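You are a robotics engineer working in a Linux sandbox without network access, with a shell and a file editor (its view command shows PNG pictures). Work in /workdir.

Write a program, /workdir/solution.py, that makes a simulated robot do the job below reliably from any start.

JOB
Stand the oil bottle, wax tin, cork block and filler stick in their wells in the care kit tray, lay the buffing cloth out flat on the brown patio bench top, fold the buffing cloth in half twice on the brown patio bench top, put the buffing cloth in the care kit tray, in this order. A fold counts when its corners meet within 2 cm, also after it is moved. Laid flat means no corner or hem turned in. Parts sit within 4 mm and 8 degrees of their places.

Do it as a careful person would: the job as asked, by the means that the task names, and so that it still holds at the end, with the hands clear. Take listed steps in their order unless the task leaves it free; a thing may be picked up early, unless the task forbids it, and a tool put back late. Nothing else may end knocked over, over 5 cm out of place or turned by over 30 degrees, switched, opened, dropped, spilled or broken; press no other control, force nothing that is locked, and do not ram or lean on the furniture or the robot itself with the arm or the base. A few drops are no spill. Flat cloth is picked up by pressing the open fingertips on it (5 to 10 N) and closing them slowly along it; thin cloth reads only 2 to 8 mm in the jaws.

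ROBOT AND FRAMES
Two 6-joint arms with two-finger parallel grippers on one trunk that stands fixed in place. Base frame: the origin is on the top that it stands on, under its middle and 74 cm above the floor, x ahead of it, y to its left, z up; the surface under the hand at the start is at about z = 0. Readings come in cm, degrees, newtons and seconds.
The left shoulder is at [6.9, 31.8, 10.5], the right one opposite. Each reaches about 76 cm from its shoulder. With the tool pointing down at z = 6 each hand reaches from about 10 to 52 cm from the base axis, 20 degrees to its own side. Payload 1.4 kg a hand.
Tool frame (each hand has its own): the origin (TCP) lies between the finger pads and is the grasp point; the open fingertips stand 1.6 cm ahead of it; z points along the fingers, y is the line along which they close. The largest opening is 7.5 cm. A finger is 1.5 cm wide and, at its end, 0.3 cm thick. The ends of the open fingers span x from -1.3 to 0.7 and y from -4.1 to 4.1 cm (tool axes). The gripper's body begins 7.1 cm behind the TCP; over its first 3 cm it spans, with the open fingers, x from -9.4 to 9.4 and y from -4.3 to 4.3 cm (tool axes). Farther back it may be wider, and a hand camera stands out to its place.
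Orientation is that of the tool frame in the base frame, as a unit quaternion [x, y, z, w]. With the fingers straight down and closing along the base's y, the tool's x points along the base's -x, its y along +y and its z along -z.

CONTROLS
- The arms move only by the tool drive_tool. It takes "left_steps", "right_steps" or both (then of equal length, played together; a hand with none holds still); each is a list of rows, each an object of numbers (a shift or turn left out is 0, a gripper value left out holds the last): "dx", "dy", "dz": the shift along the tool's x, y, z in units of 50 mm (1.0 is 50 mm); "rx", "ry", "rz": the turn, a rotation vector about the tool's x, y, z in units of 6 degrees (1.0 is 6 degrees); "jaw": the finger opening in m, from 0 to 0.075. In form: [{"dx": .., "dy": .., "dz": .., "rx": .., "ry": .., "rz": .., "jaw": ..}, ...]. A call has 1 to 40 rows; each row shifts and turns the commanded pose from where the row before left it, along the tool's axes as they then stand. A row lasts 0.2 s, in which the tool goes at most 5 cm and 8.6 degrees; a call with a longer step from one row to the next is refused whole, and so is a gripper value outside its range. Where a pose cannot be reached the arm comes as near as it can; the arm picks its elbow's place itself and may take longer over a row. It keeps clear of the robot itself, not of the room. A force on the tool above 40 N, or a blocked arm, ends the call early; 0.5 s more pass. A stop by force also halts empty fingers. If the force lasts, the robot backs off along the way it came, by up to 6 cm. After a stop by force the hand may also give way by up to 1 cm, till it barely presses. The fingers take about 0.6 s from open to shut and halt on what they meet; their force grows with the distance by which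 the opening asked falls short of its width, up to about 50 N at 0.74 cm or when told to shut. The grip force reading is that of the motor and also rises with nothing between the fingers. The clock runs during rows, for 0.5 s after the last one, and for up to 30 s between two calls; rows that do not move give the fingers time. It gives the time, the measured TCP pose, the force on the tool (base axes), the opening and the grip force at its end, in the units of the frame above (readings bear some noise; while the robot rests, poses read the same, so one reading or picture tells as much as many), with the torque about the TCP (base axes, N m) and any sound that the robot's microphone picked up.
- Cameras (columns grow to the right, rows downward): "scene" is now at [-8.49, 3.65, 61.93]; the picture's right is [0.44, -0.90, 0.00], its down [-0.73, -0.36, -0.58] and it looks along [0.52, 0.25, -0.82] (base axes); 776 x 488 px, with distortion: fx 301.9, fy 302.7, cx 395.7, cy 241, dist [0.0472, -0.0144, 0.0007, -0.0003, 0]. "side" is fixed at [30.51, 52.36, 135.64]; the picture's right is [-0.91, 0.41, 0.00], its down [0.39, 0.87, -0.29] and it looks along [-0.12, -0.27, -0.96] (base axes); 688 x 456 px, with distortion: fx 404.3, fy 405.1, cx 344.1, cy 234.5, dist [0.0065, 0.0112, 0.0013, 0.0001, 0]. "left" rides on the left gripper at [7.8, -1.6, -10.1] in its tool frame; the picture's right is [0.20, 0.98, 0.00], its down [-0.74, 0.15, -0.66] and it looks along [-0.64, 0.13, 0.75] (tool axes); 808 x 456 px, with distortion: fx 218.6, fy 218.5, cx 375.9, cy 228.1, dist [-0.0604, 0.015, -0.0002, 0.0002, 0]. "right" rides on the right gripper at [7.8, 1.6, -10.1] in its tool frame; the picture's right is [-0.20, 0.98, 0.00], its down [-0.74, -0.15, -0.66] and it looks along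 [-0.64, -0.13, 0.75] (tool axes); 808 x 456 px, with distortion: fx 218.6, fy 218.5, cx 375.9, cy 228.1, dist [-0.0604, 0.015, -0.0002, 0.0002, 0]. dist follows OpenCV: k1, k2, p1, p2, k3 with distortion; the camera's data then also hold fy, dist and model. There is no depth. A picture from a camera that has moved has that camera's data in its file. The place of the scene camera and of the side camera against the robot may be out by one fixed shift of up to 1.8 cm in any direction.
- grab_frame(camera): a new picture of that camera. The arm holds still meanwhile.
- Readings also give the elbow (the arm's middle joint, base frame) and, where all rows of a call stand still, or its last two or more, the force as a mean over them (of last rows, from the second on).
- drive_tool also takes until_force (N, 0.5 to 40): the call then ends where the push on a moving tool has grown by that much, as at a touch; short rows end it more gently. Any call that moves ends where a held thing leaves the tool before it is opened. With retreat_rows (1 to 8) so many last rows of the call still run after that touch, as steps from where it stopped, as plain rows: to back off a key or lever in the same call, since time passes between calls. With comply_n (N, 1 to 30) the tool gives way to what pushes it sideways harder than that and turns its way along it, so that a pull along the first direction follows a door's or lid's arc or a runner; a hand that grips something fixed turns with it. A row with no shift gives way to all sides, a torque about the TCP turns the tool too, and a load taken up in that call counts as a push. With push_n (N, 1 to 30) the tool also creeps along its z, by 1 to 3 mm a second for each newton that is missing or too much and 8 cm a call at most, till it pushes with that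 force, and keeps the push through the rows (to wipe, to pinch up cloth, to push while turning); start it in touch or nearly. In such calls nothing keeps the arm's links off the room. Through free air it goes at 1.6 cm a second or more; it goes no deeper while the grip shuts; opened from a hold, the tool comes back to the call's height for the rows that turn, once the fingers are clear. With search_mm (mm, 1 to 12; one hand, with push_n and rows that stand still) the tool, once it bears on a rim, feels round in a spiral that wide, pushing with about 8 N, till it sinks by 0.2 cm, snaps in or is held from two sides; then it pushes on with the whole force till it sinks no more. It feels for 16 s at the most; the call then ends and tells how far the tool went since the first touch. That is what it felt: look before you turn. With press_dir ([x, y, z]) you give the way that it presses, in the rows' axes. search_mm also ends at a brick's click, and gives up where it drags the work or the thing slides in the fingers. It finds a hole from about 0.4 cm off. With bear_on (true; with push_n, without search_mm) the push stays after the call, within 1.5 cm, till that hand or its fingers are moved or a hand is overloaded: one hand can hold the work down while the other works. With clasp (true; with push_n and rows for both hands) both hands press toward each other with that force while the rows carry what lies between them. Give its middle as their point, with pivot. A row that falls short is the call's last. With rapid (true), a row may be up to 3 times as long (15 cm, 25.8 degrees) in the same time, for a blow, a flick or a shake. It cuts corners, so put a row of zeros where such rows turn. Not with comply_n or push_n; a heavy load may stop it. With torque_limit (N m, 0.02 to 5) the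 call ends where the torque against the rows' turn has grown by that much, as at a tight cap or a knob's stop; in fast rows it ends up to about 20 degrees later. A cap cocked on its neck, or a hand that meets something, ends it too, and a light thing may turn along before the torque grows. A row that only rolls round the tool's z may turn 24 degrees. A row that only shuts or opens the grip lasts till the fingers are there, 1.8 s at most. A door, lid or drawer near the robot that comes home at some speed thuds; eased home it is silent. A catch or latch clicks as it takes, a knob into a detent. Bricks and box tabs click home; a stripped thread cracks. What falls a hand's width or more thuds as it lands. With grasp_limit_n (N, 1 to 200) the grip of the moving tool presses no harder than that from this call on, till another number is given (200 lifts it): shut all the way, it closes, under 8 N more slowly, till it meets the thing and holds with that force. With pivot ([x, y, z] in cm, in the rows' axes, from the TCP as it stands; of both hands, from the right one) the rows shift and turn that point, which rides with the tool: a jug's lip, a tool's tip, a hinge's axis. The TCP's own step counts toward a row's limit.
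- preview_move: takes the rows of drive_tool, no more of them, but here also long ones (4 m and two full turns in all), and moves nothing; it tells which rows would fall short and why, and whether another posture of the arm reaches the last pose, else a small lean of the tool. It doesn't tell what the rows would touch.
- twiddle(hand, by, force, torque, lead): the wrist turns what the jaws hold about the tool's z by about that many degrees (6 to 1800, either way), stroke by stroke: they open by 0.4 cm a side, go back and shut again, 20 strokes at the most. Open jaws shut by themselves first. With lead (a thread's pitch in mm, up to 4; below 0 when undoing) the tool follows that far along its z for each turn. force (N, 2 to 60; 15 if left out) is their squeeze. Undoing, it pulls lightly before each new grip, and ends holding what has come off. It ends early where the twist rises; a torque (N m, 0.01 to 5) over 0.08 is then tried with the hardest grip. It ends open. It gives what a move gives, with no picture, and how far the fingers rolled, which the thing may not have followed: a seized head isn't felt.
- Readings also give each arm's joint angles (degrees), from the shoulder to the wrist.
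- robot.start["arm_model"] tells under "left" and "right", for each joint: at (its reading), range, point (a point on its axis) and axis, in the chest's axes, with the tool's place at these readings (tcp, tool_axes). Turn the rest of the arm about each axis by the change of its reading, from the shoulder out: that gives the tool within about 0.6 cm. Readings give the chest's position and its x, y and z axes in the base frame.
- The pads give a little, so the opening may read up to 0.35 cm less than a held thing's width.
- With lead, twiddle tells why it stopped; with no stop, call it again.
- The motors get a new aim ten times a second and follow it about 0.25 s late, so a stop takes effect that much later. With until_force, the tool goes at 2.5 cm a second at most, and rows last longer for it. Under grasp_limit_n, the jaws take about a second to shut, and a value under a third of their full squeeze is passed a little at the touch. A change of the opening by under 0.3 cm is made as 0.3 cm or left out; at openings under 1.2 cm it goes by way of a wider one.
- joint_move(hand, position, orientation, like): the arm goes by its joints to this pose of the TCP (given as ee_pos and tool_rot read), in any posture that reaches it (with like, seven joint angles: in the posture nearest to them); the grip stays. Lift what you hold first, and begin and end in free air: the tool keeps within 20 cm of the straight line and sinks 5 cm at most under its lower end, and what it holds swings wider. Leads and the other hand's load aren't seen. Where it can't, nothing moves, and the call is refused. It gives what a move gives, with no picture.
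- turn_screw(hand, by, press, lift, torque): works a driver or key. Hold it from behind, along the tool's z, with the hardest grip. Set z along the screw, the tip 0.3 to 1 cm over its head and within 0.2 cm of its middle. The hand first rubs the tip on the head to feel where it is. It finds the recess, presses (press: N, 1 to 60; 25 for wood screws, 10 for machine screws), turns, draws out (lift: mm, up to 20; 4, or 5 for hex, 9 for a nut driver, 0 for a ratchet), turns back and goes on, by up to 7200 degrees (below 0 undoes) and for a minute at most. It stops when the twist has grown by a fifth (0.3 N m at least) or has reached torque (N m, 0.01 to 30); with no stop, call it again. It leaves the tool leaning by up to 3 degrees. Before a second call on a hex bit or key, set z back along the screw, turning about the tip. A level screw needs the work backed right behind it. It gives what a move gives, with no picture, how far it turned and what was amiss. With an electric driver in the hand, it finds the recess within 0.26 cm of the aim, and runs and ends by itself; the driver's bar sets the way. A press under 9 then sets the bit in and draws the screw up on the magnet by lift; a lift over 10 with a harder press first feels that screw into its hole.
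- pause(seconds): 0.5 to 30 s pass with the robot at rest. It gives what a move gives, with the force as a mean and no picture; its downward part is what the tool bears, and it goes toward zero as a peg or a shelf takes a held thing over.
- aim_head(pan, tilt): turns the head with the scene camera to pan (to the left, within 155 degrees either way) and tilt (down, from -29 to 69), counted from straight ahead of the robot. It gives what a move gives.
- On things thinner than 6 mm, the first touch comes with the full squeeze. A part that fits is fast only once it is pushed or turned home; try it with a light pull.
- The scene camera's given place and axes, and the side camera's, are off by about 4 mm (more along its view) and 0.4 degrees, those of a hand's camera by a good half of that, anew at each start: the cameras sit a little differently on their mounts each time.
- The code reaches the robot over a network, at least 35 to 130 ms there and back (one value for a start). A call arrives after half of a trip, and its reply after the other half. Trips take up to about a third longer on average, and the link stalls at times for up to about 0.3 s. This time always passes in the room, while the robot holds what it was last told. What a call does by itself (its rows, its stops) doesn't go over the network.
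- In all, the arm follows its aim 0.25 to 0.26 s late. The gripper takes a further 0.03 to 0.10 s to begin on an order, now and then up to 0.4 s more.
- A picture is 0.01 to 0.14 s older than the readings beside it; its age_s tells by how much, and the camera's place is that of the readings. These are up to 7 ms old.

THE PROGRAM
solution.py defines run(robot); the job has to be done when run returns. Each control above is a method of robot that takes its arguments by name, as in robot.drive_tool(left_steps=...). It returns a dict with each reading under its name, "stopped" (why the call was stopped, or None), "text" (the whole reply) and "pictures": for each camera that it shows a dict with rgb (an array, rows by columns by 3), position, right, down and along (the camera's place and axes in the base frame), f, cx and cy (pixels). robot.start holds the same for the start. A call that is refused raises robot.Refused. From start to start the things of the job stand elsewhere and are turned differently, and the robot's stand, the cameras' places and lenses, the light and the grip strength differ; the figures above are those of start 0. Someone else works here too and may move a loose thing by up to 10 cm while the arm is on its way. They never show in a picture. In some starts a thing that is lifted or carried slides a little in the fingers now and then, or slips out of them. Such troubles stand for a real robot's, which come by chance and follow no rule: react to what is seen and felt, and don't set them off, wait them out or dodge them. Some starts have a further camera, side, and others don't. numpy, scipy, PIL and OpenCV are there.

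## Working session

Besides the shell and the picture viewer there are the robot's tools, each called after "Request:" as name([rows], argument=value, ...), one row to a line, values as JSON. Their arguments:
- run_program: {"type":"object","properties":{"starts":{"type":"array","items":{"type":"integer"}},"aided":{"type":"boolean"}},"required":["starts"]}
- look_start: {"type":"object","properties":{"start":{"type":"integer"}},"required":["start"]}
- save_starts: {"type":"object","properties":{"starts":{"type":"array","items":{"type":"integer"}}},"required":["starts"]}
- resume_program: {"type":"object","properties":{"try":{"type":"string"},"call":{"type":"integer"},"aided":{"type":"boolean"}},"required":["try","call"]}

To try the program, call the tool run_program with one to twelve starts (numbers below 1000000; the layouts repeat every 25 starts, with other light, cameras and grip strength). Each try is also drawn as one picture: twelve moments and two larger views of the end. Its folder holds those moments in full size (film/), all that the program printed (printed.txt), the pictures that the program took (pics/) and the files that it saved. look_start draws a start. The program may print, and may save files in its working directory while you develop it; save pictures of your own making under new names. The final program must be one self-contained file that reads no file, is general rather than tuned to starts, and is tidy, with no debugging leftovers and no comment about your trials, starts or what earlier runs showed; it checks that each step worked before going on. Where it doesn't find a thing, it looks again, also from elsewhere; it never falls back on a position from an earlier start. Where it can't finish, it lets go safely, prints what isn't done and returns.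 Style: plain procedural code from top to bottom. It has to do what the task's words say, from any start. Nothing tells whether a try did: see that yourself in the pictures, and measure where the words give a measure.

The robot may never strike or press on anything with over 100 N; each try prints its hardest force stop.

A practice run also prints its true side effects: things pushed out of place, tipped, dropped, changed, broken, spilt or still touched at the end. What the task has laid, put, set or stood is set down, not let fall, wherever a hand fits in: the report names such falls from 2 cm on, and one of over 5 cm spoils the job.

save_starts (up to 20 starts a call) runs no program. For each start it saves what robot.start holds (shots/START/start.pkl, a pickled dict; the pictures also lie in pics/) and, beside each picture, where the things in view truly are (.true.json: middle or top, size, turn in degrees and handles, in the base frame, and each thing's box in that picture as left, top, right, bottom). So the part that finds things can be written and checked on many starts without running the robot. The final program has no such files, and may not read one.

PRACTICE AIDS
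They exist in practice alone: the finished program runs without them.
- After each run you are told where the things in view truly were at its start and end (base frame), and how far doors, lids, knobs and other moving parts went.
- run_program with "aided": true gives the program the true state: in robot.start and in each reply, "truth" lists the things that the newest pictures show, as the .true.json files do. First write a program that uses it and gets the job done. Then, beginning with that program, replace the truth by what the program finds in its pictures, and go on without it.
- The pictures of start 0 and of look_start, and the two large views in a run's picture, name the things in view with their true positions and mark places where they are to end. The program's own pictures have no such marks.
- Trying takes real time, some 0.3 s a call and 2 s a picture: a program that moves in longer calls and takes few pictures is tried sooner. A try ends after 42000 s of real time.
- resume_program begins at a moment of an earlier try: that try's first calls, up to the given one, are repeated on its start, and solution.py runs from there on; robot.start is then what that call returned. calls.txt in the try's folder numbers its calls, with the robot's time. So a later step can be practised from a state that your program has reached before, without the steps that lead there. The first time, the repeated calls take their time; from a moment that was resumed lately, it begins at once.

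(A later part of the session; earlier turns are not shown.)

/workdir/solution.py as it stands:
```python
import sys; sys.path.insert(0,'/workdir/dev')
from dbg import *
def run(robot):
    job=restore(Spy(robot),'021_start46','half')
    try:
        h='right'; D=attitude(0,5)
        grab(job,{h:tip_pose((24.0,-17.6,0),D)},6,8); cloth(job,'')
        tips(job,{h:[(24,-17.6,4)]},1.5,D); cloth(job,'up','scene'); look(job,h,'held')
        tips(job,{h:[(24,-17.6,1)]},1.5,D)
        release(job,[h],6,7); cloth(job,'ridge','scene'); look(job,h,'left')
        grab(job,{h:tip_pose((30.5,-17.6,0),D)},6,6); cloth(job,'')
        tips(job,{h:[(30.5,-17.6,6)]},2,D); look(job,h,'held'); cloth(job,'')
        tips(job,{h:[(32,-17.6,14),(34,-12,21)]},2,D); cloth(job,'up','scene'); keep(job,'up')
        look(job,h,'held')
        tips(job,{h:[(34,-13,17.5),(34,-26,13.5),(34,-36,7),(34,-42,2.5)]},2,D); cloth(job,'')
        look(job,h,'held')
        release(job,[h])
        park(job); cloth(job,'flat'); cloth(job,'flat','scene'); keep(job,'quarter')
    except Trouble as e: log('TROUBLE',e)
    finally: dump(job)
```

```bash
cd /workdir; ls dev dev/src; wc -l dev/src/*.py dev/dbg.py; cat dev/build.py; cat dev/src/00_head.py dev/src/10_geometry.py
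```

```text
dev:
__pycache__
build.py
core.py
dbg.py
kin0.py
lib0.py
list.py
m1.png
m2.png
mont.py
show.py
src
t1.py
t10.py
t11.pkl
t11.py
t12.py
t13.py
t14.py
t15.py
t16.py
t17.py
t18.py
t19.py
t2.pkl
t2.py
t20.py
t3.py
t4.py
t5.py
t6.py
t7.py
t8.py
t9.py
tray0.py
truth.py
vis0.py

dev/src:
00_head.py
10_geometry.py
20_hand.py
30_tray.py
40_motion.py
50_looking.py
70_cloth.py
72_pinch.py
74_flatten.py
   49 dev/src/00_head.py
  242 dev/src/10_geometry.py
   74 dev/src/20_hand.py
  148 dev/src/30_tray.py
  228 dev/src/40_motion.py
  114 dev/src/50_looking.py
   55 dev/src/70_cloth.py
   74 dev/src/72_pinch.py
   93 dev/src/74_flatten.py
   63 dev/dbg.py
 1140 total
import glob,sys
src='\n\n'.join(open(f).read().rstrip('\n')+'\n' for f in sorted(glob.glob('/workdir/dev/src/*.py')))
open('/workdir/dev/core.py','w').write(src)
if 'final' in sys.argv: open('/workdir/solution.py','w').write(src)
"""Stock the care kit tray: stand four parts in their wells, then flatten, fold and stow the cloth.

Lengths are in cm and angles in degrees, in the robot's base frame unless said otherwise.
"""
import math
from types import SimpleNamespace

import cv2
import numpy as np
from scipy.optimize import least_squares
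from scipy.spatial.transform import Rotation

HANDS = ("left", "right")
UP = np.array([0.0, 0.0, 1.0])
DOWN = np.diag([-1.0, 1.0, -1.0])

# The arms: pan, shoulder, elbow, wrist pitch, wrist side and roll.
ARM_BASE = {"left": np.array([6.0, 30.0, 10.5]), "right": np.array([6.0, -30.0, 10.5])}
SHOULDER_OUT, UPPER_ARM, WRIST_LINK = 2.0, 26.4, 7.4
FOREARM = np.array([24.5, 0.0, 6.0])
TOOL_OFFSET = np.array([4.4, 0.0, 16.63])
FINGERTIP = np.array([0.1, 0.0, 1.6])
JOINT_LOW = np.array([-148.0, -88.0, -68.0, -178.0, -88.0, -118.0])
JOINT_HIGH = np.array([148.0, 118.0, 85.0, -2.0, 88.0, 118.0])
FRICTION_LAG = np.array([0.37, 1.12, 0.86, 0.78, 0.7, 0.74])
STIFFNESS = np.array([80.0, 80.0, 80.0, 10.0, 10.0, 10.0])
# How far out an arm may be: its joints' zeros, its base's place, and its camera's place and aim.
ERROR_SPREAD = np.array([1.5, 1.5, 2.0, 2.5, 2.5, 4.0] + [2.0] * 3 + [0.15] * 3 + [0.3] * 3)
# Tool poses from which a hand's camera sees the tray: offset from the tray, pitch, side tilt and roll.
CALIBRATION_VIEWS = {
    "left": (((0, 4, 20), 22, 0, 0), ((12, -4, 19), 27, 0, 0), ((8, 8, 19), 22, 0, -40),
             ((-2, -12, 20), 25, 0, 50), ((-6, 0, 18), 15, 20, 0)),
    "right": (((0, -14, 22), 35, 0, 0), ((-10, -14, 20), 22, 0, 0), ((-12, -8, 22), 30, 0, -40),
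              ((6, -20, 20), 27, 0, 50), ((6, -24, 24), 35, 30, 40)),
}

# The tray, in its own frame: the origin is under its middle, x points to the rack with the wells.
TRAY_HALF, TRAY_HEIGHT, TRAY_FLOOR, RACK_TOP = (16.5, 12.8), 3.6, 0.6, 2.3
BAY_CENTRE, BAY_HALF = np.array([-3.93, 0.0]), (11.94, 12.17)
RACK_CENTRE, RACK_HALF = np.array([12.2, 0.0]), (3.67, 12.17)

# The parts in the order of the job. A size is a radius or two half sides.
PARTS = (
    SimpleNamespace(name="oil bottle", size=(1.95,), height=10.4, well=(2.08,), seat=np.array([12.28, -8.85])),
    SimpleNamespace(name="wax tin", size=(2.7,), height=3.8, well=(2.83,), seat=np.array([12.28, -2.23])),
    SimpleNamespace(name="cork block", size=(2.8, 1.8), height=3.8, well=(2.95, 1.95), seat=np.array([12.28, 5.02])),
    SimpleNamespace(name="filler stick", size=(0.9,), height=6.8, well=(1.03,), seat=np.array([12.28, 9.84])),
)
CLOTH_SIDE, PINCH_OPENING = 35.0, 4.0
# --------------------------------------------------------------------------- geometry


def rot(vector):
    """Rotation matrix of a rotation vector in degrees."""
    return cv2.Rodrigues(np.radians(np.asarray(vector, float)))[0]


def rotvec(matrix):
    """Rotation vector, in degrees, of a rotation matrix."""
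    return np.degrees(cv2.Rodrigues(np.ascontiguousarray(matrix, float))[0].ravel())


def rot_x(angle):
    c, s = math.cos(math.radians(angle)), math.sin(math.radians(angle))
    return np.array([[1, 0, 0], [0, c, -s], [0, s, c]])


def rot_y(angle):
    c, s = math.cos(math.radians(angle)), math.sin(math.radians(angle))
    return np.array([[c, 0, s], [0, 1, 0], [-s, 0, c]])


def rot_z(angle):
    c, s = math.cos(math.radians(angle)), math.sin(math.radians(angle))
    return np.array([[c, -s, 0], [s, c, 0], [0, 0, 1]])


def attitude(yaw, pitch=0.0):
    """Tool axes with level jaws, the fingers tipped from straight down towards the heading yaw."""
    return rot_z(yaw) @ rot_y(-pitch) @ DOWN


def norm(vector):
    return float(np.linalg.norm(vector))


def unit(vector):
    return np.asarray(vector, float) / max(norm(vector), 1e-9)


def heading(vector):
    return math.degrees(math.atan2(vector[1], vector[0]))


def direction(angle):
    return np.array([math.cos(math.radians(angle)), math.sin(math.radians(angle))])


def wrap(angle, period=360.0):
    return (angle + period / 2) % period - period / 2


def at_height(point, z):
    return np.array([point[0], point[1], z], float)


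def compose(a, b):
    """Poses are pairs of position and axes; this is pose b, given in frame a, in a's parent frame."""
    return a[0] + a[1] @ b[0], a[1] @ b[1]


def invert(pose):
    return -pose[1].T @ pose[0], pose[1].T


def nudge(pose, change):
    """The pose shifted by change[:3] and turned by change[3:], both in the parent's axes."""
    return pose[0] + change[:3], rot(change[3:6]) @ pose[1]


def blend(a, b, share):
    return a[0] + (b[0] - a[0]) * share, a[1] @ rot(rotvec(a[1].T @ b[1]) * share)


def place_points(pose, points):
    return np.asarray(points) @ pose[1].T + pose[0]


def grid_points(xs, ys, cell, z=0.0):
    """A level grid of points; x grows with the rows and y with the columns."""
    x, y = np.mgrid[xs[0]:xs[1] + cell / 2:cell, ys[0]:ys[1] + cell / 2:cell]
    return np.stack([x, y, np.full(x.shape, float(z))], -1)


# --------------------------------------------------------------------------- arm model


def tip_pose(point, axes):
    """The tool's pose with the fingertips at a point."""
    return np.asarray(point, float) - axes @ FINGERTIP, axes


def tip_of(pose):
    return pose[0] + pose[1] @ FINGERTIP


def chain(hand, q):
    """Elbow, wrist and tool pose for the joint angles (all zero: upper arm upright, tool down)."""
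    axes = rot_z(q[0])
    point = ARM_BASE[hand] + axes[:, 0] * SHOULDER_OUT
    axes = axes @ rot_y(q[1])
    elbow = point + axes[:, 2] * UPPER_ARM
    axes = axes @ rot_y(q[2])
    wrist = elbow + axes @ FOREARM
    axes = axes @ rot_y(q[3])
    point = wrist - axes[:, 2] * WRIST_LINK
    axes = axes @ rot_x(q[4]) @ rot_z(q[5]) @ DOWN
    return elbow, wrist, (point + axes @ TOOL_OFFSET, axes)


def forward(hand, q):
    return chain(hand, q)[2]


def inverse(hand, pose):
    """Joint angles for a tool pose, or None beyond the arm's length."""
    point = pose[0] - pose[1] @ TOOL_OFFSET - ARM_BASE[hand]
    pan = heading(point)
    m = rot_z(-pan) @ pose[1] @ DOWN
    pitch = math.atan2(m[0, 2], m[2, 2])
    out = math.hypot(point[0], point[1]) - SHOULDER_OUT + WRIST_LINK * math.sin(pitch)
    up = point[2] + WRIST_LINK * math.cos(pitch)
    fore = math.hypot(FOREARM[0], FOREARM[2])
    cosine = (out ** 2 + up ** 2 - UPPER_ARM ** 2 - fore ** 2) / (2 * UPPER_ARM * fore)
    if abs(cosine) > 1:
        return None
    bend = math.acos(cosine)
    shoulder = math.atan2(out, up) - math.atan2(fore * math.sin(bend), UPPER_ARM + fore * cosine)
    elbow = bend - math.atan2(FOREARM[0], FOREARM[2])
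    side, roll = -math.asin(max(-1.0, min(1.0, m[1, 2]))), math.atan2(m[1, 0], m[1, 1])
    return np.r_[pan, np.degrees([shoulder, elbow, pitch - shoulder - elbow, side, roll])]


def true_pose(job, hand, q, errors=None):
    """Where the tool really is at these joint readings, by the calibration."""
    errors = job.errors[hand] if errors is None else errors
    position, axes = forward(hand, q + errors[:6])
    return position + errors[6:9], axes


def camera_pose(job, hand, q, errors=None):
    errors = job.errors[hand] if errors is None else errors
    return compose(true_pose(job, hand, q, errors), nudge(job.mount[hand], errors[9:15]))


def joints_for(job, hand, pose, margin=2.5):
    """The joint readings at which the tool really has this pose, or None if it can't get there."""
    q = inverse(hand, (pose[0] - job.errors[hand][6:9], pose[1]))
    if q is None:
        return None
    q = q - job.errors[hand][:6]
    return q if np.all(q > JOINT_LOW + margin) and np.all(q < JOINT_HIGH - margin) else None


# --------------------------------------------------------------------------- cameras


def given_pose(picture):
    u, _, v = np.linalg.svd(np.array([picture["right"], picture["down"], picture["along"]]).T)
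    return np.array(picture["position"], float), u @ v


def make_view(picture):
    """A picture with its lens and its camera's pose."""
    return SimpleNamespace(
        rgb=np.ascontiguousarray(picture["rgb"]), pose=given_pose(picture), given=given_pose(picture),
        focal=np.array([picture["f"], picture.get("fy", picture["f"])]),
        centre=np.array([picture["cx"], picture["cy"]]),
        dist=np.array(picture.get("dist", np.zeros(5)), float), hidden=np.zeros(picture["rgb"].shape[:2], bool))


def project(view, points, pose=None):
    """Pixel positions of points; those behind the camera land far outside the picture."""
    position, axes = pose or view.pose
    local = (np.asarray(points, float) - position) @ axes
    depth = np.maximum(local[..., 2], 1e-3)
    x, y = local[..., 0] / depth, local[..., 1] / depth
    k1, k2, p1, p2, k3 = view.dist
    r2 = np.minimum(x * x + y * y, 4 if k2 < 0 else 9)
    gain = 1 + r2 * (k1 + r2 * (k2 + r2 * k3))
    u = x * gain + 2 * p1 * x * y + p2 * (r2 + 2 * x * x)
    v = y * gain + 2 * p2 * x * y + p1 * (r2 + 2 * y * y)
    return np.stack([u, v], -1) * view.focal + view.centre


def rays(view, pixels):
    pixels = np.asarray(pixels, float)
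    matrix = np.array([[view.focal[0], 0, view.centre[0]], [0, view.focal[1], view.centre[1]], [0, 0, 1]])
    flat = cv2.undistortPointsIter(pixels.reshape(-1, 1, 2), matrix, view.dist, None, None, (3, 30, 1e-5))
    return np.concatenate([flat.reshape(pixels.shape), np.ones(pixels.shape[:-1] + (1,))], -1) @ view.pose[1].T


def on_plane(view, pixels, z):
    """The points at height z that the pixels show."""
    ray = rays(view, pixels)
    return view.pose[0] + ray * ((z - view.pose[0][2]) / np.minimum(ray[..., 2], -1e-3))[..., None]


def sample(image, pixels, outside=0.0):
    """Interpolated values of a float image at an array of pixel positions."""
    pixels = np.asarray(pixels, np.float32)
    count = pixels.size // 2
    flat = np.zeros((count // 1024 + 1, 1024, 2), np.float32)
    flat.reshape(-1, 2)[:count] = np.clip(pixels.reshape(-1, 2), -1e4, 1e4)
    values = cv2.remap(image, flat, None, cv2.INTER_LINEAR, borderValue=(outside,) * 3)
    return values.reshape(-1, *image.shape[2:])[:count].reshape(pixels.shape[:-1] + image.shape[2:])


def visible(view, pixels):
    """Which pixels lie in the picture and aren't behind the robot's own hand."""
    return sample(view.hidden.astype(np.float32), pixels, 1.0) < 0.01


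def smooth(view, sigma):
    return cv2.GaussianBlur(view.rgb.astype(np.float32), (0, 0), sigma)


def find_edges(view, image, points, tangents, normals, signs, reach):
    """Search across each model edge for the step in the image that it should make.

    The image rises along the normal where the sign is 1 and falls where it is -1; with several
    channels, the strongest step of any kind counts. Gives the indices of the edges that were found,
    their pixels and the unit normals in the picture.
    """
    pixels = project(view, points)
    along = project(view, points + 0.02 * tangents) - pixels
    across = np.c_[-along[:, 1], along[:, 0]] / (np.linalg.norm(along, axis=1)[:, None] + 1e-12)
    across *= np.sign(((project(view, points + 0.02 * normals) - pixels) * across).sum(1))[:, None]
    usable = np.flatnonzero((signs != 0) & visible(view, pixels + 3 * across) & visible(view, pixels - 3 * across))
    offsets = np.arange(-reach - 0.5, reach + 0.51, 0.25)
    profile = sample(image, pixels[usable, None] + offsets[:, None] * across[usable, None])
    slope = profile[:, 4:] - profile[:, :-4]
    slope = np.linalg.norm(slope, axis=2) if slope.ndim == 3 else slope * signs[usable, None]
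    offsets = offsets[2:-2]
    best = np.argmax(slope * np.exp(-0.5 * (offsets / reach) ** 2), axis=1)
    inner, row = np.clip(best, 1, len(offsets) - 2), np.arange(len(usable))
    before, peak, after = slope[row, inner - 1], slope[row, inner], slope[row, inner + 1]
    shift = offsets[inner] + 0.25 * np.clip((before - after) / (2 * (before - 2 * peak + after) - 1e-6), -1, 1)
    good = (best == inner) & (peak > 2)
    found = usable[good]
    return found, pixels[found] + shift[good, None] * across[found], across[found]
```

```bash
cd /workdir; cat dev/src/20_hand.py dev/src/30_tray.py
```

```text
# --------------------------------------------------------------------------- the hand's shape


def box_corners(xs, ys, zs):
    return np.array([(x, y, z) for x in xs for y in ys for z in zs], float)


def finger_corners(side, opening):
    """The corners of a finger in the tool's frame: four at its tip, then four at its root."""
    inner = side * opening / 2
    return np.r_[box_corners((-1.2, 0.6), (inner, inner + side * 0.35), (1.6,)),
                 box_corners((-6.2, 1.8), (inner, inner + side * 2.1), (-6.6,))]


def hide_hand(view, mount, opening):
    """Mark the pixels that show the camera's own gripper."""
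    body = box_corners((-9.4, 1.2), (-6.0, 6.0), (-7.1, -9.0))
    mask = np.zeros(view.hidden.shape, np.uint8)
    for corners in (finger_corners(1, opening), finger_corners(-1, opening), body):
        cv2.fillConvexPoly(mask, cv2.convexHull(project(view, corners, mount).astype(np.int32)), 1)
    view.hidden = cv2.dilate(mask, np.ones((17, 17))) > 0
    view.hidden[int(project(view, body, mount)[:, 1].min()) + 40:] = True


def hand_points(job, hand, opening):
    """Points all over the fingers, the gripper's body and its camera, in the tool's frame."""
    points = [box_corners(np.linspace(-9.4, 1.2, 7), np.linspace(-4.8, 4.8, 7), (-7.1, -10.0, -13.0)),
              box_corners((-8.0, -4.4, -0.8), (-3.5, 0.0, 3.5), (-16.0, -19.0)),
              job.mount[hand][0] + box_corners(*[(-1.7, 0.0, 1.7)] * 3)]
    for side in (-1, 1):
        tip, root = finger_corners(side, opening).reshape(2, 4, 3)
        for share in np.linspace(0, 1, 8):
            level = tip + (root - tip) * share
            points += [level, (level[:2] + level[2:]) / 2]
    return np.concatenate(points)


def distance_to(thing, points):
    """How far points are from an upright thing: a cylinder or a box, with its pose at the middle of its foot."""
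    local = (points - thing.pose[0]) @ thing.pose[1]
    if len(thing.size) == 1:
        beyond = np.stack([np.linalg.norm(local[..., :2], axis=-1) - thing.size[0], local[..., 2] - thing.height], -1)
    else:
        beyond = np.abs(local) - (*thing.size, thing.height)
    return np.linalg.norm(np.maximum(beyond, 0), axis=-1) + np.minimum(beyond.max(-1), 0)


def obstacles(job):
    """The tray, the camera's pole and the parts, as far as they are known."""
    things = [SimpleNamespace(pose=(np.zeros(3), np.eye(3)), size=(5.0,), height=70.0)]
    if job.tray:
        things.append(SimpleNamespace(pose=job.tray, size=TRAY_HALF, height=TRAY_HEIGHT))
    return things + [SimpleNamespace(pose=job.places[part.name], size=part.size, height=part.height)
                     for part in PARTS if part.name in job.places]


def clearance(job, hand, poses, opening, things=None):
    """The least distance between the hand, at any of these poses, and the things around."""
    points = hand_points(job, hand, opening)
    points = np.array([place_points(pose, points) for pose in poses])
    off_bench = points[..., 2] + 5 * (np.linalg.norm(points - [[tip_of(pose)] for pose in poses], axis=-1) < 5)
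    return min(off_bench.min(), *(distance_to(thing, points).min() for thing in things or obstacles(job)))


def arm_gap(job, q):
    """The room between the two arms at these joint angles."""
    clouds = []
    for hand in HANDS:
        elbow, wrist, pose = chain(hand, q[hand])
        spine = np.r_[np.linspace(elbow, wrist, 7), np.linspace(wrist, place_points(pose, (-4.4, 0, -11)), 5)]
        ends = place_points(pose, [job.mount[hand][0], (0, 0, 0), (-2, 0, -4)])
        clouds.append((np.r_[spine, ends], np.r_[[5.0] * 9, [6.5] * 3, 3.0, 3.0, 4.5]))
    (a, radii_a), (b, radii_b) = clouds
    return (np.linalg.norm(a[:, None] - b, axis=-1) - radii_a[:, None] - radii_b).min()
# --------------------------------------------------------------------------- the tray


def outline(size, centre=(0.0, 0.0), spacing=0.45):
    """Points and outward normals round a circle (size is a radius) or a rectangle (two half sides)."""
    if len(size) == 1:
        angles = np.linspace(0, 2 * np.pi, max(16, int(2 * np.pi * size[0] / spacing)), endpoint=False)
        normals = np.c_[np.cos(angles), np.sin(angles)]
        return centre + normals * size[0], normals
    points, normals = [], []
    for normal in np.array([(1, 0), (0, 1), (-1, 0), (0, -1)], float):
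        half = abs(normal[::-1] @ size) - 0.25
        for t in np.linspace(-half, half, int(2 * half / spacing) + 2):
            points.append(centre + normal * size + t * normal[::-1])
            normals.append(normal)
    return np.array(points), np.array(normals)


def inside(size, centre, points, margin=0.0):
    offset = points[..., :2] - centre
    if len(size) == 1:
        return np.linalg.norm(offset, axis=-1) < size[0] - margin
    return np.all(np.abs(offset) < np.array(size) - margin, axis=-1)


def in_wells(points, margin):
    return np.any([inside(part.well, part.seat, points, margin) for part in PARTS], axis=0)


def tray_edges(eye):
    """The tray's edges as seen from a point in its own frame: points, normals and brightness steps."""
    groups = [("outer", TRAY_HEIGHT, 1, *outline(TRAY_HALF, spacing=0.7)),
              ("bay", TRAY_HEIGHT, -1, *outline(BAY_HALF, BAY_CENTRE, 0.7)),
              ("rack", TRAY_HEIGHT, -1, *outline(RACK_HALF, RACK_CENTRE, 0.6))]
    for part in PARTS:
        groups += [(kind, z, -1, *outline(part.well, part.seat)) for kind, z in (("lip", RACK_TOP), ("foot", TRAY_FLOOR))]
    kinds = np.concatenate([[kind] * len(xy) for kind, _, _, xy, _ in groups])
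    points = np.concatenate([np.c_[xy, np.full(len(xy), z)] for _, z, _, xy, _ in groups])
    normals = np.concatenate([np.c_[n * way, np.zeros(len(n))] for _, _, way, _, n in groups])

    def sight_at(z):
        return eye + (points - eye) * ((z - eye[2]) / (points[:, 2] - eye[2]))[:, None]

    slant = ((eye - points) * normals).sum(1) / (eye[2] - points[:, 2])
    three_pixels = np.linalg.norm(points - eye, axis=1) / 75
    wall_shows = slant * (RACK_TOP - TRAY_FLOOR) > three_pixels
    over_rim = inside(RACK_HALF, RACK_CENTRE, sight_at(TRAY_HEIGHT), 0.2)
    signs = np.zeros(len(points))
    signs[(kinds == "outer") | (kinds == "rack")] = -1
    signs[(kinds == "bay") & (slant * (TRAY_HEIGHT - TRAY_FLOOR) > three_pixels)] = -1
    signs[(kinds == "lip") & over_rim & wall_shows] = -1
    signs[(kinds == "lip") & over_rim & (slant < 0) & in_wells(sight_at(TRAY_FLOOR), 0.15)] = 1
    signs[(kinds == "foot") & over_rim & wall_shows & in_wells(sight_at(RACK_TOP), 0.15)] = 1
    return points, normals, signs


def greenness(view):
    """How much greener than red each pixel is: high on the rack, low on wood, whatever the light."""
    r, g, _ = cv2.split(smooth(view, 1.2))
    return np.log((g + 12) / (r + 12))


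def looks_green(points, eye):
    """Which points at the height of the rack's top show its green to an eye, all in the tray's frame."""
    at_rim = eye + (points - eye) * (TRAY_HEIGHT - eye[2]) / (RACK_TOP - eye[2])
    return inside(RACK_HALF, RACK_CENTRE, points) & inside(RACK_HALF, RACK_CENTRE, at_rim) & ~in_wells(points, 0)


def aim_at_rack(view, tray, reach, twists=(0,)):
    """Turn the view's pose so that the rack's pattern falls on the green in the picture.

    The pattern is tried up to reach pixels off, and with each twist about the line of sight.
    """
    points = grid_points((5, 19.5), (-15.5, 15.5), 0.6, RACK_TOP).reshape(-1, 3)
    green = looks_green(points, place_points(invert(tray), view.pose[0]))
    points = place_points(tray, points)
    image = greenness(view)
    image = cv2.GaussianBlur(np.clip(image - np.median(image), -0.1, 0.4) * ~view.hidden, (0, 0), 2)
    shifts = np.mgrid[-reach:reach + 1:3, -reach:reach + 1:3].reshape(2, -1).T
    middle = np.clip(np.median(project(view, points[green]), axis=0), 0, view.rgb.shape[1::-1])
    expected, guesses = unit(rays(view, middle)), []
    for twist in twists:
        pose = nudge(view.pose, np.r_[0, 0, 0, expected * twist])
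        scores = sample(image, project(view, points, pose) + shifts[:, None]) @ (green - green.mean())
        guesses.append((scores.max(), twist, shifts[scores.argmax()]))
    _, twist, shift = max(guesses, key=lambda guess: guess[0])
    for turn in (np.degrees(np.cross(unit(rays(view, middle + shift)), expected)), expected * twist):
        view.pose = nudge(view.pose, np.r_[0, 0, 0, turn])


def fit_to_tray(view, tray, spread=(1.0, 2.0), reaches=(10, 7, 5, 3, 2)):
    """Move the view's pose till the tray's edges match the picture.

    spread is how far (cm, degrees) the pose may be out. Gives the matches, or None if too few agree.
    """
    grey = smooth(view, 0.7).mean(2)
    first, change, weights = view.pose, np.zeros(6), 1 / np.repeat(spread, 3)
    for reach in reaches:
        points, normals, signs = tray_edges(place_points(invert(tray), view.pose[0]))
        world, normals = place_points(tray, points), normals @ tray[1].T
        found, pixels, across = find_edges(view, grey, world, np.cross(normals, UP), normals, signs, reach)
        if len(found) < 40:
            return None

        def misfit(x):
            return np.r_[((project(view, world[found], nudge(first, x)) - pixels) * across).sum(1), x * weights]

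        fit = least_squares(misfit, change, loss="cauchy", f_scale=reach / 5, max_nfev=15)
        change, view.pose = fit.x, nudge(first, fit.x)
    agree = np.abs(fit.fun[:-6]) < 0.8
    expected = np.count_nonzero((signs != 0) & visible(view, project(view, world)))
    if agree.sum() < max(60, 0.5 * expected):
        return None
    return SimpleNamespace(view=view, points=points[found][agree], pixels=pixels[agree], across=across[agree])


def spot_tray(view):
    """The tray's pose, from its green rack and its edges, or None."""
    ground = grid_points((-10, 80), (-80, 80), 0.5, RACK_TOP)
    image = greenness(view)
    plan = sample(image, project(view, ground), float(np.median(image)))
    patch = grid_points((-14, 14), (-14, 14), 0.5, RACK_TOP)
    guesses = []
    for yaw in range(-180, 180, 4):
        points = patch @ rot_z(yaw) + at_height(RACK_CENTRE, 0)
        pattern = looks_green(points, at_height(RACK_CENTRE, 100)).astype(np.float32)
        near = inside(np.add(RACK_HALF, 1.8), RACK_CENTRE, points)
        scores = cv2.filter2D(plan, -1, (pattern - pattern[near].mean()) * near)
        guesses.append((scores.max(), yaw, ground.reshape(-1, 3)[scores.argmax()]))
    seen_from = view.pose
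    for _, yaw, centre in sorted(guesses, key=lambda guess: -guess[0])[:10]:
        tray = (at_height(centre, 0) - rot_z(yaw) @ at_height(RACK_CENTRE, 0), rot_z(yaw))
        match = fit_to_tray(view, tray, (1.0, 1.0), (6, 4, 3, 2))
        view.pose = seen_from
        if match:
            return tray_in_view(match, tray)
    return None


def tray_in_view(match, tray):
    """The pose on the bench at which the tray explains the matched edges, the camera staying put."""
    def moved(x):
        return nudge(tray, np.array([x[0], x[1], 0, 0, 0, x[2]]))

    def misfit(x):
        return ((project(match.view, place_points(moved(x), match.points)) - match.pixels) * match.across).sum(1)

    return moved(least_squares(misfit, np.zeros(3), loss="soft_l1").x)
```

```bash
cd /workdir; cat dev/src/40_motion.py dev/src/50_looking.py
```

```text
# --------------------------------------------------------------------------- moving


class Trouble(Exception):
    """A step didn't go as planned; its text says how."""


def read_pose(reading, hand):
    return np.array(reading[hand + "_ee_pos"], float), Rotation.from_quat(reading[hand + "_tool_rot"]).as_matrix()


def note(job, reading):
    """Keep the readings of a reply."""
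    job.reading = reading
    for hand, side in zip(HANDS, (-1, 1)):
        j = reading[hand + "_joint angles"]
        job.q[hand] = np.array([side * j[0], j[1], j[3] - 90, j[4] - 90, -side * (j[5] - 90), -side * j[6]])


def tool(job, hand):
    return true_pose(job, hand, job.q[hand])


def width(job, hand):
    return job.reading[hand + "_width"]


def reachable(job, hand, pose):
    return joints_for(job, hand, pose) is not None


def row_between(a, b):
    shift, turn = a[1].T @ (b[0] - a[0]) / 5, rotvec(a[1].T @ b[1]) / 6
    return dict(zip(("dx", "dy", "dz", "rx", "ry", "rz"), np.r_[shift, turn].tolist()))


def steps_between(a, b, step, turn):
    return max(norm(b[0] - a[0]) / step, norm(rotvec(a[1].T @ b[1])) / turn)


def drive(job, rows, **options):
    """Play rows; a call that ends early leaves the arms commanded to where they are."""
    note(job, job.robot.drive_tool(**{hand + "_steps": steps for hand, steps in rows.items()}, **options))
    if job.reading["stopped"]:
        job.command.update({hand: read_pose(job.reading, hand) for hand in rows})
        raise Trouble(job.reading["stopped"])


def send(job, commands, jaws=None, **options):
    """Play equally long lists of commanded poses, splitting the steps that are too long for a row.

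    jaws gives a hand's opening, or a list of openings for its steps.
    """
    rows = {hand: [] for hand in commands}
    openings = {hand: np.atleast_1d(opening) for hand, opening in (jaws or {}).items()}
    for k, poses in enumerate(zip(*commands.values())):
        pieces = 1 + int(max(steps_between(job.command[hand], pose, 4.8, 8.3) for hand, pose in zip(commands, poses)))
        for hand, pose in zip(commands, poses):
            between = [blend(job.command[hand], pose, piece / pieces) for piece in range(pieces + 1)]
            rows[hand] += [row_between(a, b) for a, b in zip(between, between[1:])]
            job.command[hand] = pose
            if k < len(openings.get(hand, ())):
                rows[hand][-pieces]["jaw"] = min(float(openings[hand][k]), 7.5) / 100
    for first in range(0, len(next(iter(rows.values()))), 40):
        drive(job, {hand: rows[hand][first:first + 40] for hand in rows}, **options)


def give(hand, q, force):
    """How far the soft joints give way when the fingertips bear down with a force."""
    tips = [tip_of(forward(hand, q + 0.1 * step))[2] for step in np.r_[np.zeros((1, 6)), np.eye(6)]]
    return np.degrees(force * np.degrees((np.array(tips[1:]) - tips[0]) / 0.1) / 100 / STIFFNESS)


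def follow(job, paths, jaws=None, forces=None, **options):
    """Take the joints through equally long paths, each command leading by the joint's friction.

    forces tells for each step how hard the fingertips are to bear down.
    """
    commands = {}
    for hand, path in paths.items():
        previous, commanded = job.q[hand], inverse(hand, job.command[hand])
        lead = 0 if commanded is None else np.clip(commanded - previous, -FRICTION_LAG, FRICTION_LAG)
        commands[hand] = []
        for k, q in enumerate(path):
            aim = q - give(hand, q, forces[k]) if forces else q
            moves = np.abs(aim - previous) > 0.04
            lead, previous = np.where(moves, np.sign(aim - previous) * FRICTION_LAG, lead), np.where(moves, aim, previous)
            commands[hand].append(forward(hand, aim + lead))
    send(job, commands, jaws, **options)


def learn_drift(job, hand, q):
    """After a free move to these joint angles, correct what the arm is believed to be commanded to."""
    wanted, reached = forward(hand, q), forward(hand, job.q[hand])
    miss = np.r_[reached[0] - wanted[0], rotvec(reached[1] @ wanted[1].T)]
    job.command[hand] = nudge(job.command[hand], miss * (0.8 if norm(miss[:3]) > 0.6 else 0.25))
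    return norm(miss[:3])


def eased(length):
    """Shares of a way of so many full steps, with shorter steps at both ends."""
    speeds = np.r_[0.35, 0.7, np.ones(max(0, math.ceil(length - 1.8))), 0.6, 0.3] if length > 1 else np.ones(2)
    return np.cumsum(speeds) / speeds.sum()


def must_reach(job, hand, pose):
    q = joints_for(job, hand, pose, 0.5)
    if q is None:
        raise Trouble(f"the {hand} hand can't reach {pose[0].round(1)}")
    return q


def glide(job, routes, step=2.5, jaws=None):
    """Move the hands in straight lines through their routes' poses, in step with each other."""
    routes = {hand: [tool(job, hand), *route] for hand, route in routes.items()}
    legs = np.max([[steps_between(a, b, step, 6) + 1e-6 for a, b in zip(route, route[1:])] for route in routes.values()], axis=0)
    marks = np.interp(eased(legs.sum()) * legs.sum(), np.r_[0, np.cumsum(legs)], np.arange(len(legs) + 1))
    places = [(min(int(mark), len(legs) - 1), mark) for mark in marks]
    follow(job, {hand: [must_reach(job, hand, blend(route[leg], route[leg + 1], mark - leg)) for leg, mark in places]
                 for hand, route in routes.items()}, jaws)


def joint_paths(job, routes, step=3.5):
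    """Paths that turn each joint evenly from one pose of a route to the next, in step with each other."""
    stops = {hand: np.array([job.q[hand], *(must_reach(job, hand, pose) for pose in route)]) for hand, route in routes.items()}
    legs = 1e-6
    for hand, qs in stops.items():
        poses = [[forward(hand, q) for q in np.linspace(a, b, 5)] for a, b in zip(qs, qs[1:])]
        legs = np.maximum(legs, [4 * max(steps_between(a, b, step, 7) for a, b in zip(leg, leg[1:])) for leg in poses])
    marks = eased(legs.sum()) * legs.sum()
    return {hand: np.array([np.interp(marks, np.r_[0, np.cumsum(legs)], joint) for joint in qs.T]).T
            for hand, qs in stops.items()}


def raised(job, hand, pose, height):
    """The pose lifted straight up till the fingertips are at least at that height."""
    tip = tip_of(pose)
    return pose if tip[2] >= height else nearest_pose(job, hand, at_height(tip, height), pose[1], joints_for(job, hand, pose))


def travel(job, goals, jaws=None):
    """Take the hands to their goals through free air, going as high as it takes to clear everything."""
    for height in (0, 8, 13, 18, 24, 30):
        routes = {hand: [raised(job, hand, pose, height * share) for pose, share in (
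            (tool(job, hand), 0.5), (tool(job, hand), 1), (goal, 1), (goal, 0.5), (goal, 0))] for hand, goal in goals.items()}
        paths = joint_paths(job, routes)
        for hand, path in paths.items():
            opening = max(width(job, hand), (jaws or {}).get(hand, 0))
            poses = [true_pose(job, hand, q) for q in path]
            room = min(2.5, clearance(job, hand, [tool(job, hand), goals[hand]], opening) - 0.2)
            if clearance(job, hand, poses, opening) < room or min(tip_of(pose)[2] for pose in poses) < min(
                    tip_of(tool(job, hand))[2], tip_of(goals[hand])[2], 6) - 0.3 or (
                    height < 8 and min(tip_of(tool(job, hand))[2], tip_of(goals[hand])[2]) < 6):
                break
        else:
            follow(job, paths, jaws)
            for hand, path in paths.items():
                if learn_drift(job, hand, path[-1]) > 3.5:
                    raise Trouble(f"the {hand} hand didn't get to its place")
            return
    raise Trouble("there is no free way for the hand")


def carry(job, routes, axes=None, step=2.5):
    """Move the fingertips in straight lines through points, the tools keeping as near as they can to these axes."""
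    poses = {hand: [] for hand in routes}
    for hand, route in routes.items():
        start, q = tool(job, hand), job.q[hand]
        points = np.array([tip_of(start), *route], float)
        for along in np.arange(1, 3 * len(route) + 1) / 3:
            tip = np.array([np.interp(along, np.arange(len(points)), values) for values in points.T])
            wanted = blend(start, (start[0], axes[hand]), min(1.0, along / min(2, len(route))))[1] if axes else start[1]
            poses[hand].append(nearest_pose(job, hand, tip, wanted, q))
            q = must_reach(job, hand, poses[hand][-1])
    follow(job, joint_paths(job, poses, step))


def set_jaws(job, openings, **options):
    """Open or shut the fingers of still hands through these lists of openings."""
    drive(job, {hand: [{"jaw": min(opening, 7.5) / 100} for opening in steps] for hand, steps in openings.items()}, **options)


def bearing(hand, point):
    return heading(point[:2] - ARM_BASE[hand][:2])


def within_reach(job, hand, pose, margin=4.0):
    """The pose, with the tool tipped outward by as little as it takes for the arm to get there."""
    axis = -rot_z(bearing(hand, pose[0]))[:, 1]
    for tip in np.arange(0, 100, 1.5):
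        tipped = pose[0], rot(axis * tip) @ pose[1]
        if joints_for(job, hand, tipped, margin) is not None:
            return tipped
    raise Trouble(f"the {hand} hand can't reach {pose[0].round(1)}")


def nearest_pose(job, hand, tip, axes, q=None):
    """The pose with the fingertips at a point whose axes come as near to these as the arm allows."""
    if joints_for(job, hand, tip_pose(tip, axes), 7) is not None:
        return tip_pose(tip, axes)
    low, high = JOINT_LOW + 7, JOINT_HIGH - 7
    q = np.array([bearing(hand, tip), 20, -10, -60, 0, 0]) if q is None else np.clip(q, low + 0.1, high - 0.1)

    def misfit(q):
        pose = true_pose(job, hand, q)
        out = (pose[0] - pose[1] @ TOOL_OFFSET - ARM_BASE[hand])[:2] @ direction(q[0])
        return np.r_[(tip_of(pose) - tip) * 60, rotvec(pose[1] @ axes.T), 30 * max(0, 5 - out)]

    pose = true_pose(job, hand, least_squares(misfit, q, bounds=(low, high), max_nfev=40, ftol=1e-4).x)
    if norm(tip_of(pose) - tip) > 0.5:
        raise Trouble(f"the {hand} hand can't reach {np.round(tip, 1)}")
    return pose


def easy_pose(job, hand, point, roll=0.0, pitch=0.0):
    """The tool at a point, tipped outward by that pitch or as much more as it takes to get there."""
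    point = np.asarray(point, float)
    return within_reach(job, hand, (point, rot_z(bearing(hand, point)) @ rot_y(-pitch) @ rot_z(roll) @ DOWN))


def rest_pose(job, hand):
    """Raised and turned outward, clear of the work and of the scene camera's view of it."""
    angle = 10 if hand == "left" else -70
    return easy_pose(job, hand, at_height(ARM_BASE[hand][:2] + 30 * direction(angle), 24), pitch=30)


def park(job, hands=HANDS):
    travel(job, {hand: rest_pose(job, hand) for hand in hands})
# --------------------------------------------------------------------------- looking and calibrating


def look(job, camera):
    """A new picture, with its camera's pose corrected by the calibration."""
    view = make_view(job.robot.grab_frame(camera=camera)["pictures"][camera])
    if camera in HANDS:
        q = inverse(camera, compose(view.given, invert(job.mount[camera])))
        view.q = job.q[camera] = job.q[camera] if q is None else q
        view.pose = camera_pose(job, camera, view.q)
        hide_hand(view, job.mount[camera], width(job, camera))
    else:
        view.pose = view.given[0] + job.scene_error[:3], view.given[1] @ rot(job.scene_error[3:])
    return view


def look_towards(job, point):
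    """A picture of the scene camera with the head turned to a point."""
    offset = at_height(point, 0) - job.head
    aim = np.array([heading(offset), min(65.0, math.degrees(math.atan2(-offset[2], norm(offset[:2]))))])
    if norm(aim - job.reading["head pan, tilt"]) > 4:
        note(job, job.robot.aim_head(pan=float(aim[0]), tilt=float(aim[1])))
    return look(job, "scene")


def calibrate_scene(job, view):
    """Correct the scene camera's pose by a view of it that has been fitted to the tray."""
    job.scene_error = np.r_[view.pose[0] - view.given[0], rotvec(view.given[1].T @ view.pose[1])]


def calibrate_arm(job, hand, match=None):
    """Fit the arm's errors to all its camera's sightings of the tray, this match being the newest."""
    if match:
        keep = slice(None, None, 1 + len(match.points) // 70)
        lens = SimpleNamespace(focal=match.view.focal, centre=match.view.centre, dist=match.view.dist)
        job.sightings[hand].append((lens, match.view.q, place_points(job.tray, match.points[keep]),
                                    match.pixels[keep], match.across[keep]))
    home = np.array([0.0, 26.0, -16.0, -10.0, 0.0, 0.0])

    def misfit(errors):
        drift = true_pose(job, hand, home, errors)[0] - forward(hand, home)[0]
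        return np.concatenate([errors / ERROR_SPREAD, drift / job.drift_spread] + [
            ((project(lens, points, camera_pose(job, hand, q, errors)) - pixels) * across).sum(1) / 1.2
            for lens, q, points, pixels, across in job.sightings[hand]])

    job.errors[hand] = least_squares(misfit, job.errors[hand], loss="soft_l1", f_scale=2, max_nfev=12).x
    return true_pose(job, hand, home)[0] - forward(hand, home)[0]


def sight_tray(job, hand):
    """Take a picture with a hand's camera and, if it shows the tray well, learn from it."""
    view = look(job, hand)
    expected = view.pose
    if not job.sightings[hand]:
        aim_at_rack(view, job.tray, 45, range(-9, 10, 3))
    match = fit_to_tray(view, job.tray)
    if match and len(match.points) > 150:
        calibrate_arm(job, hand, match)
    else:
        view.pose, match = expected, None
    return view, match


def calibrate(job):
    """Find the tray, and learn from views of it how far the arms' and cameras' readings are out."""
    for point in ((38, 8), (35, -25), (30, 40), (38, 8)):
        view = look_towards(job, point)
        job.tray = spot_tray(view)
        if job.tray:
            break
    else:
        raise Trouble("the tray isn't in sight")
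    for hand in HANDS:
        for offset, pitch, side, roll in CALIBRATION_VIEWS[hand]:
            point = job.tray[0] + offset
            pose = point, rot_z(bearing(hand, point)) @ rot_y(-pitch) @ rot_x(side) @ rot_z(roll) @ DOWN
            if reachable(job, hand, pose):
                travel(job, {hand: pose})
                note(job, job.robot.pause(seconds=0.5))
                sight_tray(job, hand)
        park(job, [hand])
        if len(job.sightings[hand]) < 3:
            raise Trouble(f"the {hand} hand's camera doesn't find the tray")
        if hand == "left":
            shift = at_height(calibrate_arm(job, hand), 0)
            job.tray, job.drift_spread = (job.tray[0] - shift, job.tray[1]), 0.25
            job.sightings[hand] = [(lens, q, points - shift, *rest) for lens, q, points, *rest in job.sightings[hand]]
            job.errors[hand][6:9] -= shift
            view.pose = view.pose[0] - shift, view.pose[1]
            fit_to_tray(view, job.tray, (0.4, 0.5), (4, 3, 2))
            calibrate_scene(job, view)


def begin(robot):
    """The job's state, as the start gives it."""
    start = robot.start
    job = SimpleNamespace(
        robot=robot, q={}, command={hand: read_pose(start, hand) for hand in HANDS}, tray=None, places={},
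        head=np.array(start["pictures"]["scene"]["position"], float), scene_error=np.zeros(6), drift_spread=3.0,
        errors={hand: np.zeros(15) for hand in HANDS}, sightings={hand: [] for hand in HANDS},
        mount={hand: compose(invert(read_pose(start, hand)), given_pose(start["pictures"][hand])) for hand in HANDS})
    note(job, start)
    return job


def rise_clear(job):
    """Take both hands straight up, then to their rests."""
    routes = {}
    for hand in HANDS:
        position, axes = tool(job, hand)
        routes[hand] = [within_reach(job, hand, (position + rise * UP, axes)) for rise in (2, 5, 8, 12)]
    glide(job, routes)
    follow(job, joint_paths(job, {"left": [easy_pose(job, "left", at_height(ARM_BASE["left"][:2] + 30 * direction(60), 24), pitch=30)],
                                  "right": [rest_pose(job, "right")]}))
```

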